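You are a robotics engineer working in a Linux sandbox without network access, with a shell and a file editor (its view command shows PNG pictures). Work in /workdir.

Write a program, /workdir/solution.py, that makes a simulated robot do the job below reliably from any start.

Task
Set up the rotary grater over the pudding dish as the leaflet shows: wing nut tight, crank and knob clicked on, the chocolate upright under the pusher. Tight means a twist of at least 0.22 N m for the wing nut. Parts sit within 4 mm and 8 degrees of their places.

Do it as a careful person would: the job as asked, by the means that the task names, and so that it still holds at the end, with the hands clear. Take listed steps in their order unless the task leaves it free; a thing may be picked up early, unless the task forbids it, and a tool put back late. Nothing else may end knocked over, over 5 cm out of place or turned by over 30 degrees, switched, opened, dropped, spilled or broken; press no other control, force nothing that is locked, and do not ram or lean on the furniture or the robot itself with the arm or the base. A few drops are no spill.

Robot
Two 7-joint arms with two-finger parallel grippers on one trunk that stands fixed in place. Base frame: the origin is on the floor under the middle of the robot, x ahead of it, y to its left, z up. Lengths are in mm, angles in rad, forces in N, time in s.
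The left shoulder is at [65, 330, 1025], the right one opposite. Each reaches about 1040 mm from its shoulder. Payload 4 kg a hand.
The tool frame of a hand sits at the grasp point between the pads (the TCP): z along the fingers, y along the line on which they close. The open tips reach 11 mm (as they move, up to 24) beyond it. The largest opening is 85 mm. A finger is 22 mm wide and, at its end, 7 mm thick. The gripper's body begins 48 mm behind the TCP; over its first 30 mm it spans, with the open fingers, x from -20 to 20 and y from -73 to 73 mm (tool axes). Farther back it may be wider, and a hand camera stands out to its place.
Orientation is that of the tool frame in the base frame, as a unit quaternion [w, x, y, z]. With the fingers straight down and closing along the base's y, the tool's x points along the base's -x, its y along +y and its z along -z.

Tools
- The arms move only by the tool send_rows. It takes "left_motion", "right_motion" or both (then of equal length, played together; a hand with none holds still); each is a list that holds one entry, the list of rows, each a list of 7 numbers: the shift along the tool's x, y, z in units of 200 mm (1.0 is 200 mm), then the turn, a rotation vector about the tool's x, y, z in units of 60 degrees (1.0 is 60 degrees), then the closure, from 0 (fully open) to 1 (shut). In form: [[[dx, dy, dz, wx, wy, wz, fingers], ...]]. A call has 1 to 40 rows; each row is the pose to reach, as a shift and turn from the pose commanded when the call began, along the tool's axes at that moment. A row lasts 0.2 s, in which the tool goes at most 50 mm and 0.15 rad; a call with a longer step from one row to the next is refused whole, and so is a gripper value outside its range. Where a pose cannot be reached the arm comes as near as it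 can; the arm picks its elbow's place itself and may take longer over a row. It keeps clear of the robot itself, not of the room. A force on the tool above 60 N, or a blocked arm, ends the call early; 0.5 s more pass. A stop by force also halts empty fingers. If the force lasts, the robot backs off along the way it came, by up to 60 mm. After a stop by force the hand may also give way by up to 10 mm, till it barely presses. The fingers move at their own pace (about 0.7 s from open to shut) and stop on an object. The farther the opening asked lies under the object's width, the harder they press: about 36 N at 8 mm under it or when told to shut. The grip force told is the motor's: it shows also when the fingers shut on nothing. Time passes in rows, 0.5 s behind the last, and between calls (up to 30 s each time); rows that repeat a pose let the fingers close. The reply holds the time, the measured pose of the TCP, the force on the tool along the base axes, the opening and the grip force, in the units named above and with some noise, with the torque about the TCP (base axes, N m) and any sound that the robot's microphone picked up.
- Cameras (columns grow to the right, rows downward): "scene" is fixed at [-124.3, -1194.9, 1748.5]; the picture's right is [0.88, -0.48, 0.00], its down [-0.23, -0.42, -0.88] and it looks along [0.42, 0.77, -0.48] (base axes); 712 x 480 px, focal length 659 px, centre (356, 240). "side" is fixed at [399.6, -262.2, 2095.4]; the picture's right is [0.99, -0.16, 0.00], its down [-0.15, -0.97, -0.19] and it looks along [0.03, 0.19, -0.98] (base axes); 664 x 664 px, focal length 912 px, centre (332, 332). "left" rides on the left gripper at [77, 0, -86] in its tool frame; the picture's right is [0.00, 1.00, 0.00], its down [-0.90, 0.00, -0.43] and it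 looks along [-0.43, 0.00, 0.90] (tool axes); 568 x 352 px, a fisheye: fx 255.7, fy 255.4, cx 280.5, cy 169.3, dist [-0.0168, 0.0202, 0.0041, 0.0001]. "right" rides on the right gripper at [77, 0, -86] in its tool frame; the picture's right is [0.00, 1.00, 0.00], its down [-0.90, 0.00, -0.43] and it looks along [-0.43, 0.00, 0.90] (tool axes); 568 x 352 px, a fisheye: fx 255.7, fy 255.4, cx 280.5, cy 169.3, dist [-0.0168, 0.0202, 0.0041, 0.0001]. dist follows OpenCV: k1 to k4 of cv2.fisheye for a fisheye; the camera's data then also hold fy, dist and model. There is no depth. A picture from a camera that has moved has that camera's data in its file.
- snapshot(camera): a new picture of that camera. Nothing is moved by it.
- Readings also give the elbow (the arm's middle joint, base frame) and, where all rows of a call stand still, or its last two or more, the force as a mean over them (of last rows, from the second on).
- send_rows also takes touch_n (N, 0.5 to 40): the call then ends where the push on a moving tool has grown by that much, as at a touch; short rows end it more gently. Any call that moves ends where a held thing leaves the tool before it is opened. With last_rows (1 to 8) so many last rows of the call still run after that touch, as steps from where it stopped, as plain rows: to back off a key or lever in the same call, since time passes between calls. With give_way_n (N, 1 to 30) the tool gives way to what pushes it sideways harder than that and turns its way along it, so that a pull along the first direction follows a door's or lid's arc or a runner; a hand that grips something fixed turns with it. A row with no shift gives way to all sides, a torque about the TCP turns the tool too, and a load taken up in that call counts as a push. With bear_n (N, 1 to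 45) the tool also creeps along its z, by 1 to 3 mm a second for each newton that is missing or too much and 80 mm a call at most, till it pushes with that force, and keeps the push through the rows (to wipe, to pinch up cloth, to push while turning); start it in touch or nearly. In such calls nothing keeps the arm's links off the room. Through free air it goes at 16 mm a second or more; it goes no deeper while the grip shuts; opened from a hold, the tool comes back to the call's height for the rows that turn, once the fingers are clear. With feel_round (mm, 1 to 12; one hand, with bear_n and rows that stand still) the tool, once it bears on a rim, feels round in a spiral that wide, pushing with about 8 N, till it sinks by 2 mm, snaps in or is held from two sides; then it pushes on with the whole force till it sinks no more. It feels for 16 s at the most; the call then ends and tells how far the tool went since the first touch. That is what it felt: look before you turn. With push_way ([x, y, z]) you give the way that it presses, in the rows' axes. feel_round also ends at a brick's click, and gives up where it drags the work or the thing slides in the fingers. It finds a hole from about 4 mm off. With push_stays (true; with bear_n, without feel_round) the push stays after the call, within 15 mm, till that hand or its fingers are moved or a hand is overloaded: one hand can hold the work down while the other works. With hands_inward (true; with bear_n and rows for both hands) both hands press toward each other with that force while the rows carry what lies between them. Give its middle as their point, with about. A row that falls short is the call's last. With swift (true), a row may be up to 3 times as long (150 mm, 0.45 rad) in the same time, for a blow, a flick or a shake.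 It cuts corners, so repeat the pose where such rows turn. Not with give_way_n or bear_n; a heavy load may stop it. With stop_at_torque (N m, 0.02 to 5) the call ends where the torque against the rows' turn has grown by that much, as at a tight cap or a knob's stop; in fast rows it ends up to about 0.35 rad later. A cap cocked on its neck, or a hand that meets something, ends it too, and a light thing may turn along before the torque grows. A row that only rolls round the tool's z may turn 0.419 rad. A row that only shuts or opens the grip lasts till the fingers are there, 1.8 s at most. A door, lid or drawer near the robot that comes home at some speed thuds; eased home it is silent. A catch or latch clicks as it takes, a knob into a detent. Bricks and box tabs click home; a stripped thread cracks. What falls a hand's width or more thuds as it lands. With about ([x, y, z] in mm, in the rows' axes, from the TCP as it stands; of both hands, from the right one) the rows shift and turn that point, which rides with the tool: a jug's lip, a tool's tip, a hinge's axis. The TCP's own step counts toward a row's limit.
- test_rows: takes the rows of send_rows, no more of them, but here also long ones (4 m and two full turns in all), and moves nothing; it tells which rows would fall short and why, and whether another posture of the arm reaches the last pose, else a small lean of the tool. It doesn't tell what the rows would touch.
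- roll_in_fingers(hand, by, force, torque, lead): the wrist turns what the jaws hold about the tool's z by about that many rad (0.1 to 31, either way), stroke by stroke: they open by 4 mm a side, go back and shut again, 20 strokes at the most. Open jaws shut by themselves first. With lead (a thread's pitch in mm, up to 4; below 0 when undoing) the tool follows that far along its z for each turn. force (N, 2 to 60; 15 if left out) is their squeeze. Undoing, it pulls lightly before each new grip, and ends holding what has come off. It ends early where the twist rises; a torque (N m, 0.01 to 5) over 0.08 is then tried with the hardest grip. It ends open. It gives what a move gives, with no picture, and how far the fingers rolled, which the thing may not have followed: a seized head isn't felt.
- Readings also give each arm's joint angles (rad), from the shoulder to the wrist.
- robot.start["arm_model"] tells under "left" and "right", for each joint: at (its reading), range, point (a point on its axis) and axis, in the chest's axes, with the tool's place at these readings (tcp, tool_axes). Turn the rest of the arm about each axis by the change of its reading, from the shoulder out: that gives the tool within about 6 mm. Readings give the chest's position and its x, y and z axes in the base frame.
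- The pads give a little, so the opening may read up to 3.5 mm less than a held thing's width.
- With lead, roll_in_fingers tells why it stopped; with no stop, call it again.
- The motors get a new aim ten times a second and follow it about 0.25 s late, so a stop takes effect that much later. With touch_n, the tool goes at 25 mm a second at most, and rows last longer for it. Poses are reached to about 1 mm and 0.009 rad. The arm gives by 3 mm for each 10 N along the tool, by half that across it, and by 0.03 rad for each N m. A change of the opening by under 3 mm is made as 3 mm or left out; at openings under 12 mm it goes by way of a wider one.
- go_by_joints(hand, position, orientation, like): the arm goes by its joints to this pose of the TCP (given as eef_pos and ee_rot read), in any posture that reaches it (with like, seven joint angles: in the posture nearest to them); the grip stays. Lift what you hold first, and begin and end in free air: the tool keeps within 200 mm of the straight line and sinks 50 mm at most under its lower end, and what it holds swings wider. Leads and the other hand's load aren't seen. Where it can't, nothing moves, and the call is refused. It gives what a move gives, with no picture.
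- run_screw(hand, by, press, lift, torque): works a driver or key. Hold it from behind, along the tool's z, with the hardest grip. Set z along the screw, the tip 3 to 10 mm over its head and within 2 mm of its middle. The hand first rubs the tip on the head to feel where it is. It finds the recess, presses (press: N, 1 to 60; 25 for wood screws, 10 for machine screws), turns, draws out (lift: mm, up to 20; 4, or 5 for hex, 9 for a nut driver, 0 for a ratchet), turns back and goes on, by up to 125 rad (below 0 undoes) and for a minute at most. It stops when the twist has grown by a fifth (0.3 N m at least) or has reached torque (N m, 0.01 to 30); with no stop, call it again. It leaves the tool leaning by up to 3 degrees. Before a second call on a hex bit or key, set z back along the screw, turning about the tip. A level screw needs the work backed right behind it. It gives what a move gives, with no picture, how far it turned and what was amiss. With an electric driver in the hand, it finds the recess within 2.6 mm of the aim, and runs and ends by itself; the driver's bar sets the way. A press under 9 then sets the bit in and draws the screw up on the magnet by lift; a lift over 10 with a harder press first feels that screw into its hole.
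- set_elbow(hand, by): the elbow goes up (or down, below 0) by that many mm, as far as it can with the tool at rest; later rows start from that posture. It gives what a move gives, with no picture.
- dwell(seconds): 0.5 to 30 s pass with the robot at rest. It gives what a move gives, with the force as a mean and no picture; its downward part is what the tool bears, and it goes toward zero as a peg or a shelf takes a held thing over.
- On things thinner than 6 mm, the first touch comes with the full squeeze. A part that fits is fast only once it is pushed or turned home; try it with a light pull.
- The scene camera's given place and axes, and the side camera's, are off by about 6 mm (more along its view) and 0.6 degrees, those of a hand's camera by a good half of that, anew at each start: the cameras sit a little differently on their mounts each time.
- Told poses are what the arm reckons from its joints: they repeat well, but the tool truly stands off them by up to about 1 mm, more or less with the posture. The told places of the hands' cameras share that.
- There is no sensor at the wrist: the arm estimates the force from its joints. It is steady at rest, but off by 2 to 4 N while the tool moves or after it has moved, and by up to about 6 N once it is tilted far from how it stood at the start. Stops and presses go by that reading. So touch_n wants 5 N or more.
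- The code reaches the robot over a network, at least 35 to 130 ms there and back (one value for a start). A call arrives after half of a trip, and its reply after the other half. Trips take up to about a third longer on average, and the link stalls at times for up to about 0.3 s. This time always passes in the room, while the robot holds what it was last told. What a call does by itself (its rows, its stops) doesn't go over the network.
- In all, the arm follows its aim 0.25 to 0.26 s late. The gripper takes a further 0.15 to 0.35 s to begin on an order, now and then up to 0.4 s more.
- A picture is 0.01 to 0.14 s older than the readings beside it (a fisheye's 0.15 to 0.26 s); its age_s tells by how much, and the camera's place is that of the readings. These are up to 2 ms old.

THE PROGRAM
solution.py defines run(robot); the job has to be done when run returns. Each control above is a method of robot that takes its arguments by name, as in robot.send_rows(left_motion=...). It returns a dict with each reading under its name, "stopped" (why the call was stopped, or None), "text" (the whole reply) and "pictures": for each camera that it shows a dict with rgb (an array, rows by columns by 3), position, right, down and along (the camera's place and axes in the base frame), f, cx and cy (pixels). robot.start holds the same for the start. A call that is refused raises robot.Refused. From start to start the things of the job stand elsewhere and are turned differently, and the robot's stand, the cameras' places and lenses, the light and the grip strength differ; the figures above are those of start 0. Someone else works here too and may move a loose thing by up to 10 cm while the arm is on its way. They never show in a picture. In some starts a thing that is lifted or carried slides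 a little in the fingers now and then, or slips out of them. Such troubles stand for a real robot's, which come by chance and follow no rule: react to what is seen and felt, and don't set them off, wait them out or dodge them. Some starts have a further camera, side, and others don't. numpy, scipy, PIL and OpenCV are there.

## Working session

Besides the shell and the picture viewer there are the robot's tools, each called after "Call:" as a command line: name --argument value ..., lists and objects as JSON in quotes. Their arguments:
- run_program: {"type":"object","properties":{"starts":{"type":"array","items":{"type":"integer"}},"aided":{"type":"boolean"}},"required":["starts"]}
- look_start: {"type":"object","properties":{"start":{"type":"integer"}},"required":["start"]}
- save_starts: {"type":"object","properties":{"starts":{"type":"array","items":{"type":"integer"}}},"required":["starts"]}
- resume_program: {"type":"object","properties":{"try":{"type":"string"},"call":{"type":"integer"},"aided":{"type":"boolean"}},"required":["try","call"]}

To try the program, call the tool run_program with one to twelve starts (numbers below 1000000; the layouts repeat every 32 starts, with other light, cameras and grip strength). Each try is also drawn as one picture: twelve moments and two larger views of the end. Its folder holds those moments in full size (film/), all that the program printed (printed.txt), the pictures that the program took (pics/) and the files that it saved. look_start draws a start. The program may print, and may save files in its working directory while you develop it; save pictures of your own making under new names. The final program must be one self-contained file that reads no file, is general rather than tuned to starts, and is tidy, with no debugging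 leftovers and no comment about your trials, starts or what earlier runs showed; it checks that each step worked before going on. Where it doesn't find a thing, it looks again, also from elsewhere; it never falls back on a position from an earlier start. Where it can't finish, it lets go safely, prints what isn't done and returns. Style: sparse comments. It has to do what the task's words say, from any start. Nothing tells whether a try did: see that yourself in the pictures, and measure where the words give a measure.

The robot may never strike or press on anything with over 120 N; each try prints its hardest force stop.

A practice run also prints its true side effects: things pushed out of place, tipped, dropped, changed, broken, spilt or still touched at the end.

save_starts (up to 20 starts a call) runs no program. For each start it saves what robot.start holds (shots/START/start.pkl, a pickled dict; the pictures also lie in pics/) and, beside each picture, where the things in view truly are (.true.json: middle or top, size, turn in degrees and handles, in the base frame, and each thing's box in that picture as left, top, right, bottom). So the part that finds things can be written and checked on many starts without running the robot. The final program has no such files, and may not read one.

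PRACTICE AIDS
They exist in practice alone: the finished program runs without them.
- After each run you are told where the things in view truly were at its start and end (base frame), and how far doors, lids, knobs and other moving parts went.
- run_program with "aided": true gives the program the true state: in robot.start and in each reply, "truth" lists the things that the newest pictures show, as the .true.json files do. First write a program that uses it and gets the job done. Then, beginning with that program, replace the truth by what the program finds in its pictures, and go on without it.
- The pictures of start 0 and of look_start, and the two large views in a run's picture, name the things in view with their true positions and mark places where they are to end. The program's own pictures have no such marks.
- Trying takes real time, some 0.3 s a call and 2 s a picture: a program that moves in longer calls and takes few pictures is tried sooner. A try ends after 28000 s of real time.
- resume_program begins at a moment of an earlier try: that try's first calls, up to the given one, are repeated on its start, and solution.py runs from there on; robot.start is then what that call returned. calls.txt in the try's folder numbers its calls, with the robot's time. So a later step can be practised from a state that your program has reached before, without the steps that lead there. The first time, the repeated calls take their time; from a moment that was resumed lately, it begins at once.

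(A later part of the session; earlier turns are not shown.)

Call:
run_program --starts '[68,69,70,71,72,73,74,75,76,77,78,79]'

```text
start 68: the program ran to its end; ended at 1152 s after 637 calls; force stops 0; side effects: none; picture: runs/043_start68/film.png
truly, at the start (base frame, mm): grater base middle [586.0, 7.0, 927.0], turned -98.0 degrees; grater housing middle [604.0, 189.0, 965.0], turned -2.0 degrees; thick washer middle [478.0, -79.0, 904.0], turned 97.0 degrees; pudding dish middle [714.0, 199.0, 918.0], turned -100.0 degrees; grater drum middle [727.0, 54.0, 929.0], turned -104.0 degrees; grater hopper middle [761.0, -135.0, 920.0], turned -9.0 degrees; chocolate chunk middle [513.0, 144.0, 915.0], turned -143.0 degrees; grater pusher middle [607.0, -208.0, 928.0], turned 109.0 degrees; wing nut middle [534.0, -147.0, 909.0], turned -62.0 degrees; grater crank middle [702.0, -216.0, 915.0], turned -42.0 degrees; crank knob middle [653.0, -144.0, 912.0], turned -75.0 degrees
truly, at the end (base frame, mm): grater base middle [585.0, 7.0, 927.0], turned -98.0 degrees; grater housing middle [574.0, -24.0, 983.0], turned -99.0 degrees; thick washer middle [539.0, -16.0, 929.0], turned 82.0 degrees; pudding dish middle [605.0, 42.0, 927.0], turned 144.0 degrees; grater drum middle [596.0, -26.0, 1007.0], turned 172.0 degrees; grater hopper middle [596.0, -25.0, 1057.0], turned 82.0 degrees; chocolate chunk middle [595.0, -23.0, 1045.0], turned 175.0 degrees; grater pusher middle [598.0, -25.0, 1088.0], turned 82.0 degrees; wing nut middle [539.0, -17.0, 942.0], turned -147.0 degrees; grater crank middle [589.0, -73.0, 984.0], turned -27.0 degrees; crank knob middle [588.0, -85.0, 956.0], turned 171.0 degrees; fridge door middle [411.0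, 581.0, 1262.0], turned to 0.0 degrees (shut 0.0, open 112.0)
truly, parts that move: top left drawer unit drawer slides from 0 (shut) to 470 (open) mm: 0 at the start, 0 to 0 on the way, 0 at the end; fridge door turns from 0 (shut) to 112 (open) degrees: 0 at the start, 0 to 0 on the way, 0 at the end; oven mode dial turns from 0 (shut) to 270 (open) degrees: 0 at the start, 0 to 0 on the way, 0 at the end; front left knob turns from 0 (shut) to 160 (open) degrees: 0 at the start, 0 to 0 on the way, 0 at the end; back left knob turns from 0 (shut) to 160 (open) degrees: 0 at the start, 0 to 0 on the way, 0 at the end; second left drawer unit drawer slides from 0 (shut) to 470 (open) mm: 0 at the start, 0 to 0 on the way, 0 at the end
the grater is set up

start 69: the program ran to its end; ended at 1043 s after 563 calls; force stops 0; side effects: none; picture: runs/043_start69/film.png
truly, at the start (base frame, mm): grater base middle [477.0, 141.0, 927.0], turned -84.0 degrees; grater housing middle [545.0, 316.0, 965.0], turned -114.0 degrees; thick washer middle [656.0, 98.0, 904.0], turned 78.0 degrees; pudding dish middle [661.0, 295.0, 918.0], turned 4.0 degrees; grater drum middle [652.0, 182.0, 929.0], turned -88.0 degrees; grater hopper middle [574.0, -26.0, 920.0], turned -158.0 degrees; chocolate chunk middle [658.0, 26.0, 915.0], turned 112.0 degrees; grater pusher middle [393.0, -7.0, 928.0], turned 49.0 degrees; wing nut middle [453.0, -21.0, 909.0], turned -32.0 degrees; grater crank middle [649.0, -112.0, 915.0], turned 151.0 degrees; crank knob middle [527.0, -106.0, 912.0], turned -94.0 degrees; small burner cap middle [569.0, -302.0, 931.0], turned -90.0 degrees; small burner crown middle [569.0, -302.0, 923.0], turned -90.0 degrees;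 pan support middle [569.0, -302.0, 931.0], turned -90.0 degrees; front left knob middle [443.0, -374.0, 921.0], turned to 0.0 degrees (shut 0.0, open 160.0); back left knob middle [443.0, -427.0, 921.0], turned to 0.0 degrees (shut 0.0, open 160.0)
truly, at the end (base frame, mm): grater base middle [476.0, 141.0, 927.0], turned -85.0 degrees; grater housing middle [473.0, 108.0, 983.0], turned -86.0 degrees; thick washer middle [438.0, 107.0, 929.0], turned -42.0 degrees; pudding dish middle [488.0, 179.0, 927.0], turned -104.0 degrees; grater drum middle [495.0, 111.0, 1007.0], turned 4.0 degrees; grater hopper middle [494.0, 112.0, 1057.0], turned -86.0 degrees; chocolate chunk middle [492.0, 112.0, 1045.0], turned 94.0 degrees; grater pusher middle [493.0, 113.0, 1088.0], turned 94.0 degrees; wing nut middle [437.0, 107.0, 942.0], turned 164.0 degrees; grater crank middle [499.0, 64.0, 984.0], turned -12.0 degrees; crank knob middle [500.0, 52.0, 956.0], turned -176.0 degrees; front left knob middle [443.0, -374.0, 921.0], turned to 0.0 degrees (shut 0.0, open 160.0); oven mode dial middle [335.0, -279.0, 808.0], turned to 0.0 degrees (shut 0.0, open 270.0); back left knob middle [443.0, -427.0, 921.0], turned to 0.0 degrees (shut 0.0, open 160.0); fridge door middle [311.0, 681.0, 1262.0], turned to 0.0 degrees (shut 0.0, open 112.0)
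truly, parts that move: front left knob turns from 0 (shut) to 160 (open) degrees: 0 at the start, 0 to 0 on the way, 0 at the end; back left knob turns from 0 (shut) to 160 (open) degrees: 0 at the start, 0 to 0 on the way, 0 at the end; oven mode dial turns from 0 (shut) to 270 (open) degrees: 0 at the start, 0 to 0 on the way, 0 at the end; fridge door turns from 0 (shut) to 112 (open) degrees: 0 at the start, 0 to 0 on the way, 0 at the end; top left drawer unit drawer slides from 0 (shut) to 470 (open) mm: 0 at the start, 0 to 0 on the way, 0 at the end; second left drawer unit drawer slides from 0 (shut) to 470 (open) mm: 0 at the start, 0 to 0 on the way, 0 at the end
trying again: the chocolate has slipped out of the fingers
the grater is set up

start 70: the program ran to its end; ended at 1056 s after 543 calls; force stops 0; side effects: none; picture: runs/043_start70/film.png
truly, at the start (base frame, mm): grater base middle [629.0, 56.0, 927.0], turned -87.0 degrees; grater housing middle [544.0, 227.0, 965.0], turned 20.0 degrees; thick washer middle [496.0, 124.0, 904.0], turned 143.0 degrees; pudding dish middle [719.0, 252.0, 918.0], turned -114.0 degrees; grater drum middle [768.0, 137.0, 929.0], turned -90.0 degrees; grater hopper middle [745.0, -9.0, 920.0], turned 6.0 degrees; chocolate chunk middle [509.0, -80.0, 915.0], turned -177.0 degrees; grater pusher middle [520.0, 55.0, 928.0], turned 53.0 degrees; wing nut middle [640.0, 237.0, 909.0], turned -25.0 degrees; grater crank middle [671.0, -143.0, 915.0], turned 88.0 degrees; crank knob middle [560.0, -75.0, 912.0], turned 90.0 degrees; oven mode dial middle [435.0, -329.0, 808.0], turned to 0.0 degrees (shut 0.0, open 270.0)
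truly, at the end (base frame, mm): grater base middle [630.0, 55.0, 927.0], turned -88.0 degrees; grater housing middle [625.0, 23.0, 983.0], turned -88.0 degrees; thick washer middle [589.0, 24.0, 929.0], turned 89.0 degrees; pudding dish middle [644.0, 93.0, 927.0], turned 103.0 degrees; grater drum middle [647.0, 25.0, 1007.0], turned -177.0 degrees; grater hopper middle [648.0, 27.0, 1057.0], turned -88.0 degrees; chocolate chunk middle [649.0, 27.0, 1044.0], turned -178.0 degrees; grater pusher middle [649.0, 27.0, 1087.0], turned 92.0 degrees; wing nut middle [590.0, 24.0, 942.0], turned -146.0 degrees; grater crank middle [649.0, -22.0, 984.0], turned -11.0 degrees; crank knob middle [650.0, -34.0, 956.0], turned -178.0 degrees; fridge door middle [411.0, 631.0, 1262.0], turned to 0.0 degrees (shut 0.0, open 112.0); oven mode dial middle [435.0, -329.0, 808.0], turned to 0.0 degrees (shut 0.0, open 270.0)
truly, parts that move: oven mode dial turns from 0 (shut) to 270 (open) degrees: 0 at the start, 0 to 0 on the way, 0 at the end; top left drawer unit drawer slides from 0 (shut) to 470 (open) mm: 0 at the start, 0 to 0 on the way, 0 at the end; fridge door turns from 0 (shut) to 112 (open) degrees: 0 at the start, 0 to 0 on the way, 0 at the end; front left knob turns from 0 (shut) to 160 (open) degrees: 0 at the start, 0 to 0 on the way, 0 at the end; back left knob turns from 0 (shut) to 160 (open) degrees: 0 at the start, 0 to 0 on the way, 0 at the end; second left drawer unit drawer slides from 0 (shut) to 470 (open) mm: 0 at the start, 0 to 0 on the way, 0 at the end
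the grater is set up

start 71: the program ran to its end; ended at 1117 s after 606 calls; force stops 0; side effects: none; picture: runs/043_start71/film.png
truly, at the start (base frame, mm): grater base middle [536.0, 57.0, 927.0], turned -84.0 degrees; grater housing middle [561.0, 246.0, 965.0], turned 72.0 degrees; thick washer middle [418.0, 14.0, 904.0], turned -152.0 degrees; pudding dish middle [678.0, 249.0, 918.0], turned -95.0 degrees; grater drum middle [687.0, 137.0, 929.0], turned -87.0 degrees; grater hopper middle [663.0, -107.0, 920.0], turned -106.0 degrees; chocolate chunk middle [649.0, -28.0, 915.0], turned 9.0 degrees; grater pusher middle [701.0, -40.0, 928.0], turned 138.0 degrees; wing nut middle [658.0, 25.0, 909.0], turned -156.0 degrees; grater crank middle [541.0, -107.0, 915.0], turned -142.0 degrees; crank knob middle [552.0, -173.0, 912.0], turned 86.0 degrees; drum rest middle [686.0, 140.0, 906.0], turned -79.0 degrees; front left knob middle [493.0, -424.0, 921.0], turned to 0.0 degrees (shut 0.0, open 160.0); oven mode dial middle [385.0, -329.0, 808.0], turned to 0.0 degrees (shut 0.0, open 270.0); small burner cap middle [619.0, -352.0, 931.0], turned -90.0 degrees; small burner crown middle [619.0, -352.0, 923.0], turned -90.0 degrees
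truly, at the end (base frame, mm): grater base middle [536.0, 58.0, 927.0], turned -85.0 degrees; grater housing middle [533.0, 25.0, 983.0], turned -85.0 degrees; thick washer middle [497.0, 24.0, 929.0], turned 120.0 degrees; pudding dish middle [548.0, 97.0, 927.0], turned 146.0 degrees; grater drum middle [555.0, 29.0, 1007.0], turned -174.0 degrees; grater hopper middle [555.0, 30.0, 1057.0], turned -85.0 degrees; chocolate chunk middle [556.0, 29.0, 1045.0], turned 5.0 degrees; grater pusher middle [556.0, 31.0, 1088.0], turned 95.0 degrees; wing nut middle [497.0, 24.0, 942.0], turned 154.0 degrees; grater crank middle [558.0, -18.0, 984.0], turned -165.0 degrees; crank knob middle [558.0, -31.0, 956.0], turned 22.0 degrees; fridge door middle [361.0, 631.0, 1262.0], turned to 0.0 degrees (shut 0.0, open 112.0); oven mode dial middle [385.0, -329.0, 808.0], turned to 0.0 degrees (shut 0.0, open 270.0); front left knob middle [493.0, -424.0, 921.0], turned to 0.0 degrees (shut 0.0, open 160.0); back left knob middle [493.0, -477.0, 921.0], turned to 0.0 degrees (shut 0.0, open 160.0)
truly, parts that move: front left knob turns from 0 (shut) to 160 (open) degrees: 0 at the start, 0 to 0 on the way, 0 at the end; oven mode dial turns from 0 (shut) to 270 (open) degrees: 0 at the start, 0 to 0 on the way, 0 at the end; back left knob turns from 0 (shut) to 160 (open) degrees: 0 at the start, 0 to 0 on the way, 0 at the end; fridge door turns from 0 (shut) to 112 (open) degrees: 0 at the start, 0 to 0 on the way, 0 at the end; top left drawer unit drawer slides from 0 (shut) to 470 (open) mm: 0 at the start, 0 to 0 on the way, 0 at the end; second left drawer unit drawer slides from 0 (shut) to 470 (open) mm: 0 at the start, 0 to 0 on the way, 0 at the end
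the grater is set up

start 72: the program ran to its end; ended at 958 s after 502 calls; force stops 0; side effects: none; picture: runs/043_start72/film.png
truly, at the start (base frame, mm): grater base middle [554.0, -70.0, 927.0], turned -89.0 degrees; grater housing middle [494.0, 109.0, 965.0], turned 46.0 degrees; thick washer middle [438.0, -141.0, 904.0], turned -169.0 degrees; pudding dish middle [615.0, 146.0, 918.0], turned -146.0 degrees; grater drum middle [695.0, 4.0, 929.0], turned -99.0 degrees; grater hopper middle [693.0, -99.0, 920.0], turned -100.0 degrees; chocolate chunk middle [700.0, -237.0, 915.0], turned -153.0 degrees; grater pusher middle [639.0, -265.0, 928.0], turned 107.0 degrees; wing nut middle [480.0, -197.0, 909.0], turned -76.0 degrees; grater crank middle [564.0, -234.0, 915.0], turned -13.0 degrees; crank knob middle [440.0, -70.0, 912.0], turned 110.0 degrees; small burner cap middle [619.0, -452.0, 931.0], turned -90.0 degrees; front left knob middle [493.0, -524.0, 921.0], turned to 0.0 degrees (shut 0.0, open 160.0); small burner crown middle [619.0, -452.0, 923.0], turned -90.0 degrees; pan support middle [619.0, -452.0, 931.0], turned -90.0 degrees; oven mode dial middle [385.0, -429.0, 808.0], turned to 0.0 degrees (shut 0.0, open 270.0)
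truly, at the end (base frame, mm): grater base middle [552.0, -72.0, 927.0], turned -88.0 degrees; grater housing middle [547.0, -105.0, 983.0], turned -88.0 degrees; thick washer middle [512.0, -103.0, 929.0], turned 143.0 degrees; pudding dish middle [567.0, -34.0, 927.0], turned 106.0 degrees; grater drum middle [569.0, -103.0, 1007.0], turned -178.0 degrees; grater hopper middle [570.0, -101.0, 1057.0], turned -88.0 degrees; chocolate chunk middle [571.0, -101.0, 1044.0], turned -179.0 degrees; grater pusher middle [572.0, -102.0, 1087.0], turned 92.0 degrees; wing nut middle [511.0, -103.0, 942.0], turned -148.0 degrees; grater crank middle [570.0, -150.0, 984.0], turned -174.0 degrees; crank knob middle [570.0, -162.0, 956.0], turned -178.0 degrees; fridge door middle [361.0, 531.0, 1262.0], turned to 0.0 degrees (shut 0.0, open 112.0); oven mode dial middle [385.0, -429.0, 808.0], turned to 0.0 degrees (shut 0.0, open 270.0)
truly, parts that move: front left knob turns from 0 (shut) to 160 (open) degrees: 0 at the start, 0 to 0 on the way, 0 at the end; oven mode dial turns from 0 (shut) to 270 (open) degrees: 0 at the start, 0 to 0 on the way, 0 at the end; back left knob turns from 0 (shut) to 160 (open) degrees: 0 at the start, 0 to 0 on the way, 0 at the end; top left drawer unit drawer slides from 0 (shut) to 470 (open) mm: 0 at the start, 0 to 0 on the way, 0 at the end; fridge door turns from 0 (shut) to 112 (open) degrees: 0 at the start, 0 to 0 on the way, 0 at the end; second left drawer unit drawer slides from 0 (shut) to 470 (open) mm: 0 at the start, 0 to 0 on the way, 0 at the end
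the grater is set up

start 73: the program ran to its end; ended at 1000 s after 524 calls; force stops 0; side effects: none; picture: runs/043_start73/film.png
truly, at the start (base frame, mm): grater base middle [520.0, -47.0, 927.0], turned -88.0 degrees; grater housing middle [450.0, 159.0, 965.0], turned -90.0 degrees; thick washer middle [432.0, 75.0, 904.0], turned 27.0 degrees; pudding dish middle [630.0, 164.0, 918.0], turned -178.0 degrees; grater drum middle [645.0, 59.0, 929.0], turned -102.0 degrees; grater hopper middle [409.0, -179.0, 920.0], turned 169.0 degrees; chocolate chunk middle [669.0, -80.0, 915.0], turned -85.0 degrees; grater pusher middle [626.0, -174.0, 928.0], turned 109.0 degrees; wing nut middle [527.0, -244.0, 909.0], turned -107.0 degrees; grater crank middle [597.0, -247.0, 915.0], turned -140.0 degrees; crank knob middle [493.0, -189.0, 918.0], turned -101.0 degrees; drum rest middle [645.0, 62.0, 906.0], turned -93.0 degrees; small burner cap middle [569.0, -452.0, 931.0], turned -90.0 degrees; small burner crown middle [569.0, -452.0, 923.0], turned -90.0 degrees; pan support middle [569.0, -452.0, 931.0], turned -90.0 degrees; front left knob middle [443.0, -524.0, 921.0], turned to 0.0 degrees (shut 0.0, open 160.0)
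truly, at the end (base frame, mm): grater base middle [521.0, -48.0, 927.0], turned -88.0 degrees; grater housing middle [516.0, -81.0, 983.0], turned -88.0 degrees; thick washer middle [479.0, -79.0, 929.0], turned 7.0 degrees; pudding dish middle [534.0, -10.0, 927.0], turned 27.0 degrees; grater drum middle [538.0, -78.0, 1007.0], turned 2.0 degrees; grater hopper middle [538.0, -77.0, 1057.0], turned 93.0 degrees; chocolate chunk middle [537.0, -76.0, 1045.0], turned -88.0 degrees; grater pusher middle [536.0, -76.0, 1088.0], turned 93.0 degrees; wing nut middle [480.0, -80.0, 942.0], turned -157.0 degrees; grater crank middle [541.0, -126.0, 984.0], turned -1.0 degrees; crank knob middle [544.0, -138.0, 956.0], turned -178.0 degrees; fridge door middle [311.0, 531.0, 1262.0], turned to 0.0 degrees (shut 0.0, open 112.0); oven mode dial middle [335.0, -429.0, 808.0], turned to 0.0 degrees (shut 0.0, open 270.0); front left knob middle [443.0, -524.0, 921.0], turned to 0.0 degrees (shut 0.0, open 160.0)
truly, parts that move: front left knob turns from 0 (shut) to 160 (open) degrees: 0 at the start, 0 to 0 on the way, 0 at the end; oven mode dial turns from 0 (shut) to 270 (open) degrees: 0 at the start, 0 to 0 on the way, 0 at the end; top left drawer unit drawer slides from 0 (shut) to 470 (open) mm: 0 at the start, 0 to 0 on the way, 0 at the end; fridge door turns from 0 (shut) to 112 (open) degrees: 0 at the start, 0 to 0 on the way, 0 at the end; second left drawer unit drawer slides from 0 (shut) to 470 (open) mm: 0 at the start, 0 to 0 on the way, 0 at the end; back left knob turns from 0 (shut) to 160 (open) degrees: 0 at the start, 0 to 0 on the way, 0 at the end
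the grater is set up

start 74: the program ran to its end; ended at 1144 s after 582 calls; force stops 0; side effects: none; picture: runs/043_start74/film.png
truly, at the start (base frame, mm): grater base middle [518.0, 18.0, 927.0], turned -90.0 degrees; grater housing middle [478.0, 184.0, 965.0], turned -90.0 degrees; thick washer middle [571.0, 158.0, 904.0], turned -26.0 degrees; pudding dish middle [633.0, 209.0, 918.0], turned -82.0 degrees; grater drum middle [649.0, 61.0, 929.0], turned -112.0 degrees; grater hopper middle [644.0, -68.0, 920.0], turned 88.0 degrees; chocolate chunk middle [395.0, 71.0, 915.0], turned 10.0 degrees; grater pusher middle [556.0, -114.0, 928.0], turned -18.0 degrees; wing nut middle [442.0, -180.0, 909.0], turned 3.0 degrees; grater crank middle [646.0, -187.0, 915.0], turned 116.0 degrees; crank knob middle [381.0, -20.0, 912.0], turned 106.0 degrees; small burner cap middle [569.0, -402.0, 931.0], turned -90.0 degrees; small burner crown middle [569.0, -402.0, 923.0], turned -90.0 degrees; pan support middle [569.0, -402.0, 931.0], turned -90.0 degrees; front left knob middle [443.0, -474.0, 921.0], turned to 0.0 degrees (shut 0.0, open 160.0); drum rest middle [649.0, 64.0, 906.0], turned -103.0 degrees
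truly, at the end (base frame, mm): grater base middle [516.0, 18.0, 927.0], turned -91.0 degrees; grater housing middle [509.0, -14.0, 983.0], turned -91.0 degrees; thick washer middle [474.0, -11.0, 929.0], turned -44.0 degrees; pudding dish middle [532.0, 56.0, 927.0], turned 172.0 degrees; grater drum middle [531.0, -12.0, 1007.0], turned 180.0 degrees; grater hopper middle [532.0, -12.0, 1057.0], turned 89.0 degrees; chocolate chunk middle [534.0, -11.0, 1045.0], turned -1.0 degrees; grater pusher middle [533.0, -11.0, 1088.0], turned -91.0 degrees; wing nut middle [474.0, -11.0, 942.0], turned -26.0 degrees; grater crank middle [531.0, -60.0, 984.0], turned -13.0 degrees; crank knob middle [532.0, -72.0, 956.0], turned 0.0 degrees; fridge door middle [311.0, 581.0, 1262.0], turned to 0.0 degrees (shut 0.0, open 112.0); oven mode dial middle [335.0, -379.0, 808.0], turned to 0.0 degrees (shut 0.0, open 270.0); front left knob middle [443.0, -474.0, 921.0], turned to 0.0 degrees (shut 0.0, open 160.0); back left knob middle [443.0, -527.0, 921.0], turned to 0.0 degrees (shut 0.0, open 160.0)
truly, parts that move: front left knob turns from 0 (shut) to 160 (open) degrees: 0 at the start, 0 to 0 on the way, 0 at the end; oven mode dial turns from 0 (shut) to 270 (open) degrees: 0 at the start, 0 to 0 on the way, 0 at the end; fridge door turns from 0 (shut) to 112 (open) degrees: 0 at the start, 0 to 0 on the way, 0 at the end; back left knob turns from 0 (shut) to 160 (open) degrees: 0 at the start, 0 to 0 on the way, 0 at the end; top left drawer unit drawer slides from 0 (shut) to 470 (open) mm: 0 at the start, 0 to 0 on the way, 0 at the end; second left drawer unit drawer slides from 0 (shut) to 470 (open) mm: 0 at the start, 0 to 0 on the way, 0 at the end
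trying again: the crank has slipped out of the fingers
the grater is set up

start 75: the program ran to its end; ended at 291 s after 148 calls; force stops 0; side effects: none; picture: runs/043_start75/film.png
truly, at the start (base frame, mm): grater base middle [487.0, 20.0, 927.0], turned -89.0 degrees; grater housing middle [392.0, 191.0, 965.0], turned -164.0 degrees; thick washer middle [674.0, 124.0, 904.0], turned -155.0 degrees; pudding dish middle [662.0, 211.0, 918.0], turned -166.0 degrees; grater drum middle [658.0, 40.0, 929.0], turned -64.0 degrees; grater hopper middle [461.0, -177.0, 920.0], turned -97.0 degrees; chocolate chunk middle [559.0, -149.0, 915.0], turned 116.0 degrees; grater pusher middle [642.0, -129.0, 928.0], turned 104.0 degrees; wing nut middle [406.0, -153.0, 909.0], turned 86.0 degrees; grater crank middle [601.0, -199.0, 915.0], turned -178.0 degrees; crank knob middle [585.0, -73.0, 912.0], turned 90.0 degrees; drum rest middle [656.0, 42.0, 906.0], turned -56.0 degrees; fridge door middle [311.0, 581.0, 1262.0], turned to 0.0 degrees (shut 0.0, open 112.0); small burner cap middle [569.0, -402.0, 931.0], turned -90.0 degrees; front left knob middle [443.0, -474.0, 921.0], turned to 0.0 degrees (shut 0.0, open 160.0); small burner crown middle [569.0, -402.0, 923.0], turned -90.0 degrees
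truly, at the end (base frame, mm): grater base middle [487.0, 20.0, 927.0], turned -89.0 degrees; grater housing middle [482.0, -12.0, 983.0], turned -89.0 degrees; thick washer middle [444.0, 78.0, 922.0], turned -175.0 degrees; pudding dish middle [662.0, 211.0, 918.0], turned -166.0 degrees; grater drum middle [394.0, 191.0, 924.0], turned 172.0 degrees; grater hopper middle [461.0, -177.0, 920.0], turned -97.0 degrees; chocolate chunk middle [559.0, -149.0, 915.0], turned 116.0 degrees; grater pusher middle [642.0, -129.0, 928.0], turned 104.0 degrees; wing nut middle [406.0, -153.0, 909.0], turned 86.0 degrees; grater crank middle [601.0, -199.0, 915.0], turned -178.0 degrees; crank knob middle [585.0, -73.0, 912.0], turned 90.0 degrees; fridge door middle [311.0, 581.0, 1262.0], turned to 0.0 degrees (shut 0.0, open 112.0); oven mode dial middle [335.0, -379.0, 808.0], turned to 0.0 degrees (shut 0.0, open 270.0); front left knob middle [443.0, -474.0, 921.0], turned to 0.0 degrees (shut 0.0, open 160.0); back left knob middle [443.0, -527.0, 921.0], turned to 0.0 degrees (shut 0.0, open 160.0)
truly, parts that move: fridge door turns from 0 (shut) to 112 (open) degrees: 0 at the start, 0 to 0 on the way, 0 at the end; front left knob turns from 0 (shut) to 160 (open) degrees: 0 at the start, 0 to 0 on the way, 0 at the end; oven mode dial turns from 0 (shut) to 270 (open) degrees: 0 at the start, 0 to 0 on the way, 0 at the end; back left knob turns from 0 (shut) to 160 (open) degrees: 0 at the start, 0 to 0 on the way, 0 at the end; top left drawer unit drawer slides from 0 (shut) to 470 (open) mm: 0 at the start, 0 to 0 on the way, 0 at the end; second left drawer unit drawer slides from 0 (shut) to 470 (open) mm: 0 at the start, 0 to 0 on the way, 0 at the end
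trying again: the washer has slipped out of the fingers
giving up: there is no way to take the washer
not done: the washer isn't mounted; the nut isn't mounted; the dish isn't mounted; the drum isn't mounted; the crank isn't mounted; the knob isn't mounted; the hopper isn't mounted; the chocolate isn't mounted; the pusher isn't mounted; the wing nut isn't tight

start 76: the program ran to its end; ended at 1044 s after 554 calls; force stops 0; side effects: none; picture: runs/043_start76/film.png
truly, at the start (base frame, mm): grater base middle [499.0, 118.0, 927.0], turned -90.0 degrees; grater housing middle [425.0, 272.0, 965.0], turned 73.0 degrees; thick washer middle [416.0, 347.0, 904.0], turned 68.0 degrees; pudding dish middle [561.0, 276.0, 918.0], turned -104.0 degrees; grater drum middle [649.0, 206.0, 929.0], turned -94.0 degrees; grater hopper middle [629.0, -60.0, 920.0], turned 123.0 degrees; chocolate chunk middle [641.0, 325.0, 915.0], turned -136.0 degrees; grater pusher middle [670.0, 114.0, 928.0], turned 142.0 degrees; wing nut middle [605.0, 75.0, 909.0], turned 91.0 degrees; grater crank middle [514.0, -75.0, 915.0], turned -66.0 degrees; crank knob middle [406.0, -67.0, 912.0], turned -159.0 degrees; drum rest middle [649.0, 209.0, 906.0], turned -85.0 degrees; small burner cap middle [569.0, -302.0, 931.0], turned -90.0 degrees; small burner crown middle [569.0, -302.0, 923.0], turned -90.0 degrees; pan support middle [569.0, -302.0, 931.0], turned -90.0 degrees; front left knob middle [443.0, -374.0, 921.0], turned to 0.0 degrees (shut 0.0, open 160.0)
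truly, at the end (base frame, mm): grater base middle [498.0, 118.0, 927.0], turned -90.0 degrees; grater housing middle [491.0, 85.0, 983.0], turned -90.0 degrees; thick washer middle [456.0, 88.0, 929.0], turned -15.0 degrees; pudding dish middle [514.0, 155.0, 927.0], turned 177.0 degrees; grater drum middle [513.0, 87.0, 1007.0], turned -1.0 degrees; grater hopper middle [513.0, 88.0, 1057.0], turned 90.0 degrees; chocolate chunk middle [510.0, 89.0, 1045.0], turned 180.0 degrees; grater pusher middle [512.0, 89.0, 1088.0], turned 89.0 degrees; wing nut middle [456.0, 88.0, 942.0], turned 154.0 degrees; grater crank middle [514.0, 40.0, 984.0], turned -8.0 degrees; crank knob middle [515.0, 27.0, 956.0], turned 180.0 degrees; front left knob middle [443.0, -374.0, 921.0], turned to 0.0 degrees (shut 0.0, open 160.0); oven mode dial middle [335.0, -279.0, 808.0], turned to 0.0 degrees (shut 0.0, open 270.0); back left knob middle [443.0, -427.0, 921.0], turned to 0.0 degrees (shut 0.0, open 160.0); fridge door middle [311.0, 681.0, 1262.0], turned to 0.0 degrees (shut 0.0, open 112.0)
truly, parts that move: front left knob turns from 0 (shut) to 160 (open) degrees: 0 at the start, 0 to 0 on the way, 0 at the end; oven mode dial turns from 0 (shut) to 270 (open) degrees: 0 at the start, 0 to 0 on the way, 0 at the end; back left knob turns from 0 (shut) to 160 (open) degrees: 0 at the start, 0 to 0 on the way, 0 at the end; fridge door turns from 0 (shut) to 112 (open) degrees: 0 at the start, 0 to 0 on the way, 0 at the end; top left drawer unit drawer slides from 0 (shut) to 470 (open) mm: 0 at the start, 0 to 0 on the way, 0 at the end; second left drawer unit drawer slides from 0 (shut) to 470 (open) mm: 0 at the start, 0 to 0 on the way, 0 at the end
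the grater is set up

start 77: the program ran to its end; ended at 1426 s after 709 calls; force stops 0; side effects: none; picture: runs/043_start77/film.png
truly, at the start (base frame, mm): grater base middle [499.0, 18.0, 927.0], turned -90.0 degrees; grater housing middle [474.0, 184.0, 965.0], turned -146.0 degrees; thick washer middle [615.0, 1.0, 904.0], turned 94.0 degrees; pudding dish middle [635.0, 208.0, 918.0], turned -90.0 degrees; grater drum middle [612.0, 106.0, 929.0], turned -103.0 degrees; grater hopper middle [558.0, -125.0, 920.0], turned 176.0 degrees; chocolate chunk middle [681.0, 135.0, 915.0], turned 13.0 degrees; grater pusher middle [656.0, -119.0, 928.0], turned 114.0 degrees; wing nut middle [557.0, 223.0, 909.0], turned -97.0 degrees; grater crank middle [464.0, -190.0, 915.0], turned 90.0 degrees; crank knob middle [513.0, -209.0, 912.0], turned 137.0 degrees; drum rest middle [612.0, 109.0, 906.0], turned -95.0 degrees; small burner cap middle [569.0, -402.0, 931.0], turned -90.0 degrees; small burner crown middle [569.0, -402.0, 923.0], turned -90.0 degrees; pan support middle [569.0, -402.0, 931.0], turned -90.0 degrees; front left knob middle [443.0, -474.0, 921.0], turned to 0.0 degrees (shut 0.0, open 160.0)
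truly, at the end (base frame, mm): grater base middle [497.0, 18.0, 927.0], turned -91.0 degrees; grater housing middle [490.0, -14.0, 983.0], turned -90.0 degrees; thick washer middle [454.0, -11.0, 929.0], turned 1.0 degrees; pudding dish middle [513.0, 55.0, 927.0], turned 141.0 degrees; grater drum middle [512.0, -13.0, 1007.0], turned -2.0 degrees; grater hopper middle [511.0, -12.0, 1057.0], turned -91.0 degrees; chocolate chunk middle [510.0, -12.0, 1045.0], turned -6.0 degrees; grater pusher middle [510.0, -11.0, 1088.0], turned 89.0 degrees; wing nut middle [454.0, -12.0, 942.0], turned 150.0 degrees; grater crank middle [512.0, -60.0, 984.0], turned -21.0 degrees; crank knob middle [512.0, -73.0, 956.0], turned 179.0 degrees; fridge door middle [311.0, 581.0, 1262.0], turned to 0.0 degrees (shut 0.0, open 112.0); oven mode dial middle [335.0, -379.0, 808.0], turned to 0.0 degrees (shut 0.0, open 270.0); front left knob middle [443.0, -474.0, 921.0], turned to 0.0 degrees (shut 0.0, open 160.0); back left knob middle [443.0, -527.0, 921.0], turned to 0.0 degrees (shut 0.0, open 160.0)
truly, parts that move: front left knob turns from 0 (shut) to 160 (open) degrees: 0 at the start, 0 to 0 on the way, 0 at the end; oven mode dial turns from 0 (shut) to 270 (open) degrees: 0 at the start, 0 to 0 on the way, 0 at the end; back left knob turns from 0 (shut) to 160 (open) degrees: 0 at the start, 0 to 0 on the way, 0 at the end; fridge door turns from 0 (shut) to 112 (open) degrees: 0 at the start, 0 to 0 on the way, 0 at the end; top left drawer unit drawer slides from 0 (shut) to 470 (open) mm: 0 at the start, 0 to 0 on the way, 0 at the end; second left drawer unit drawer slides from 0 (shut) to 470 (open) mm: 0 at the start, 0 to 0 on the way, 0 at the end
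trying again: the fingers have missed the washer
trying again: the wing nut isn't tight yet
trying again: the knob can't be seen where expected
trying again: the hopper has slipped out of the fingers
the grater is set up

start 78: the program ran to its end; ended at 1261 s after 691 calls; force stops 0; side effects: none; picture: runs/043_start78/film.png
truly, at the start (base frame, mm): grater base middle [528.0, 22.0, 927.0], turned -90.0 degrees; grater housing middle [518.0, 180.0, 965.0], turned 114.0 degrees; thick washer middle [629.0, -105.0, 904.0], turned 132.0 degrees; pudding dish middle [635.0, 204.0, 918.0], turned -85.0 degrees; grater drum middle [676.0, 92.0, 929.0], turned -107.0 degrees; grater hopper middle [467.0, -145.0, 920.0], turned 152.0 degrees; chocolate chunk middle [692.0, 8.0, 915.0], turned -20.0 degrees; grater pusher middle [693.0, -196.0, 928.0], turned 49.0 degrees; wing nut middle [431.0, -32.0, 909.0], turned -163.0 degrees; grater crank middle [553.0, -144.0, 915.0], turned 52.0 degrees; crank knob middle [627.0, -28.0, 912.0], turned -75.0 degrees; fridge door middle [361.0, 581.0, 1262.0], turned to 0.0 degrees (shut 0.0, open 112.0); drum rest middle [676.0, 95.0, 906.0], turned -99.0 degrees
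truly, at the end (base frame, mm): grater base middle [528.0, 22.0, 927.0], turned -90.0 degrees; grater housing middle [521.0, -11.0, 983.0], turned -90.0 degrees; thick washer middle [485.0, -8.0, 929.0], turned 107.0 degrees; pudding dish middle [544.0, 60.0, 927.0], turned 121.0 degrees; grater drum middle [543.0, -10.0, 1007.0], turned -1.0 degrees; grater hopper middle [542.0, -8.0, 1057.0], turned 90.0 degrees; chocolate chunk middle [541.0, -9.0, 1045.0], turned -3.0 degrees; grater pusher middle [542.0, -7.0, 1088.0], turned 90.0 degrees; wing nut middle [485.0, -8.0, 942.0], turned 161.0 degrees; grater crank middle [544.0, -57.0, 984.0], turned -8.0 degrees; crank knob middle [545.0, -69.0, 956.0], turned 179.0 degrees; fridge door middle [361.0, 581.0, 1262.0], turned to 0.0 degrees (shut 0.0, open 112.0); oven mode dial middle [385.0, -379.0, 808.0], turned to 0.0 degrees (shut 0.0, open 270.0); front left knob middle [493.0, -474.0, 921.0], turned to 0.0 degrees (shut 0.0, open 160.0)
truly, parts that move: fridge door turns from 0 (shut) to 112 (open) degrees: 0 at the start, 0 to 0 on the way, 0 at the end; oven mode dial turns from 0 (shut) to 270 (open) degrees: 0 at the start, 0 to 0 on the way, 0 at the end; front left knob turns from 0 (shut) to 160 (open) degrees: 0 at the start, 0 to 0 on the way, 0 at the end; top left drawer unit drawer slides from 0 (shut) to 470 (open) mm: 0 at the start, 0 to 0 on the way, 0 at the end; second left drawer unit drawer slides from 0 (shut) to 470 (open) mm: 0 at the start, 0 to 0 on the way, 0 at the end; back left knob turns from 0 (shut) to 160 (open) degrees: 0 at the start, 0 to 0 on the way, 0 at the end
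the grater is set up

start 79: the program ran to its end; ended at 1094 s after 575 calls; force stops 0; side effects: none; picture: runs/043_start79/film.png
truly, at the start (base frame, mm): grater base middle [496.0, 2.0, 927.0], turned -89.0 degrees; grater housing middle [467.0, 194.0, 965.0], turned -25.0 degrees; thick washer middle [370.0, 110.0, 904.0], turned 80.0 degrees; pudding dish middle [667.0, 214.0, 918.0], turned 80.0 degrees; grater drum middle [644.0, 63.0, 929.0], turned -94.0 degrees; grater hopper middle [619.0, -43.0, 920.0], turned -175.0 degrees; chocolate chunk middle [586.0, 123.0, 915.0], turned 94.0 degrees; grater pusher middle [489.0, -189.0, 928.0], turned 168.0 degrees; wing nut middle [634.0, -101.0, 909.0], turned -94.0 degrees; grater crank middle [405.0, -130.0, 915.0], turned -175.0 degrees; crank knob middle [678.0, -168.0, 912.0], turned -19.0 degrees; drum rest middle [643.0, 66.0, 906.0], turned -85.0 degrees; small burner cap middle [569.0, -402.0, 931.0], turned -90.0 degrees; front left knob middle [443.0, -474.0, 921.0], turned to 0.0 degrees (shut 0.0, open 160.0); small burner crown middle [569.0, -402.0, 923.0], turned -90.0 degrees; pan support middle [569.0, -402.0, 931.0], turned -90.0 degrees
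truly, at the end (base frame, mm): grater base middle [495.0, 2.0, 927.0], turned -89.0 degrees; grater housing middle [489.0, -30.0, 983.0], turned -89.0 degrees; thick washer middle [453.0, -29.0, 929.0], turned 44.0 degrees; pudding dish middle [510.0, 40.0, 927.0], turned -47.0 degrees; grater drum middle [511.0, -28.0, 1007.0], turned -176.0 degrees; grater hopper middle [512.0, -27.0, 1057.0], turned -89.0 degrees; chocolate chunk middle [509.0, -26.0, 1045.0], turned 90.0 degrees; grater pusher middle [511.0, -27.0, 1088.0], turned -89.0 degrees; wing nut middle [454.0, -29.0, 942.0], turned 155.0 degrees; grater crank middle [512.0, -75.0, 983.0], turned -12.0 degrees; crank knob middle [513.0, -88.0, 956.0], turned 180.0 degrees; fridge door middle [311.0, 581.0, 1262.0], turned to 0.0 degrees (shut 0.0, open 112.0); oven mode dial middle [335.0, -379.0, 808.0], turned to 0.0 degrees (shut 0.0, open 270.0); front left knob middle [443.0, -474.0, 921.0], turned to 0.0 degrees (shut 0.0, open 160.0); back left knob middle [443.0, -527.0, 921.0], turned to 0.0 degrees (shut 0.0, open 160.0)
truly, parts that move: front left knob turns from 0 (shut) to 160 (open) degrees: 0 at the start, 0 to 0 on the way, 0 at the end; oven mode dial turns from 0 (shut) to 270 (open) degrees: 0 at the start, 0 to 0 on the way, 0 at the end; back left knob turns from 0 (shut) to 160 (open) degrees: 0 at the start, 0 to 0 on the way, 0 at the end; top left drawer unit drawer slides from 0 (shut) to 470 (open) mm: 0 at the start, 0 to 0 on the way, 0 at the end; fridge door turns from 0 (shut) to 112 (open) degrees: 0 at the start, 0 to 0 on the way, 0 at the end; second left drawer unit drawer slides from 0 (shut) to 470 (open) mm: 0 at the start, 0 to 0 on the way, 0 at the end
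trying again: the wing nut isn't tight yet
trying again: the wing nut isn't tight yet
the grater is set up
```

```bash
cd /workdir && md5sum solution.py && ls runs/043_start75 runs/043_start75/film && tail -30 runs/043_start75/calls.txt && ls runs/043_start75/pics | tail -30
```

```text
54490fd490d292f0cd86710daba08e21  solution.py
runs/043_start75:
calls.txt
film
film.png
pics
printed.txt
solution.py

runs/043_start75/film:
00_0s.png
01_18s.png
02_35s.png
03_54s.png
04_72s.png
05_110s.png
06_124s.png
07_152s.png
08_179s.png
09_210s.png
10_257s.png
11_291s.png
119 243.8 s send_rows
120 245.4 s go_by_joints
121 247.6 s go_by_joints
122 248.6 s send_rows
123 249.6 s dwell
124 249.7 s snapshot
125 251.4 s send_rows
126 254.0 s send_rows
127 255.7 s send_rows
128 257.3 s send_rows
129 258.3 s go_by_joints
130 259.6 s go_by_joints
131 261.0 s go_by_joints
132 262.3 s go_by_joints
133 263.6 s go_by_joints
134 264.9 s go_by_joints
135 265.7 s go_by_joints
136 266.7 s dwell
137 266.8 s snapshot
138 267.8 s send_rows
139 269.3 s send_rows
140 271.8 s send_rows
141 273.6 s send_rows
142 275.1 s send_rows
143 277.3 s send_rows
144 279.5 s send_rows
145 280.6 s dwell
146 280.6 s snapshot
147 288.4 s go_by_joints
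148 290.8 s go_by_joints
054_right.json
054_right.png
061_right.json
061_right.png
069_right.json
069_right.png
082_right.json
082_right.png
090_right.json
090_right.png
098_right.json
098_right.png
118_right.json
118_right.png
122_right.json
122_right.png
126_right.json
126_right.png
133_right.json
133_right.png
141_right.json
141_right.png
145_right.json
145_right.png
152_right.json
152_right.png
166_right.json
166_right.png
176_right.json
176_right.png
```

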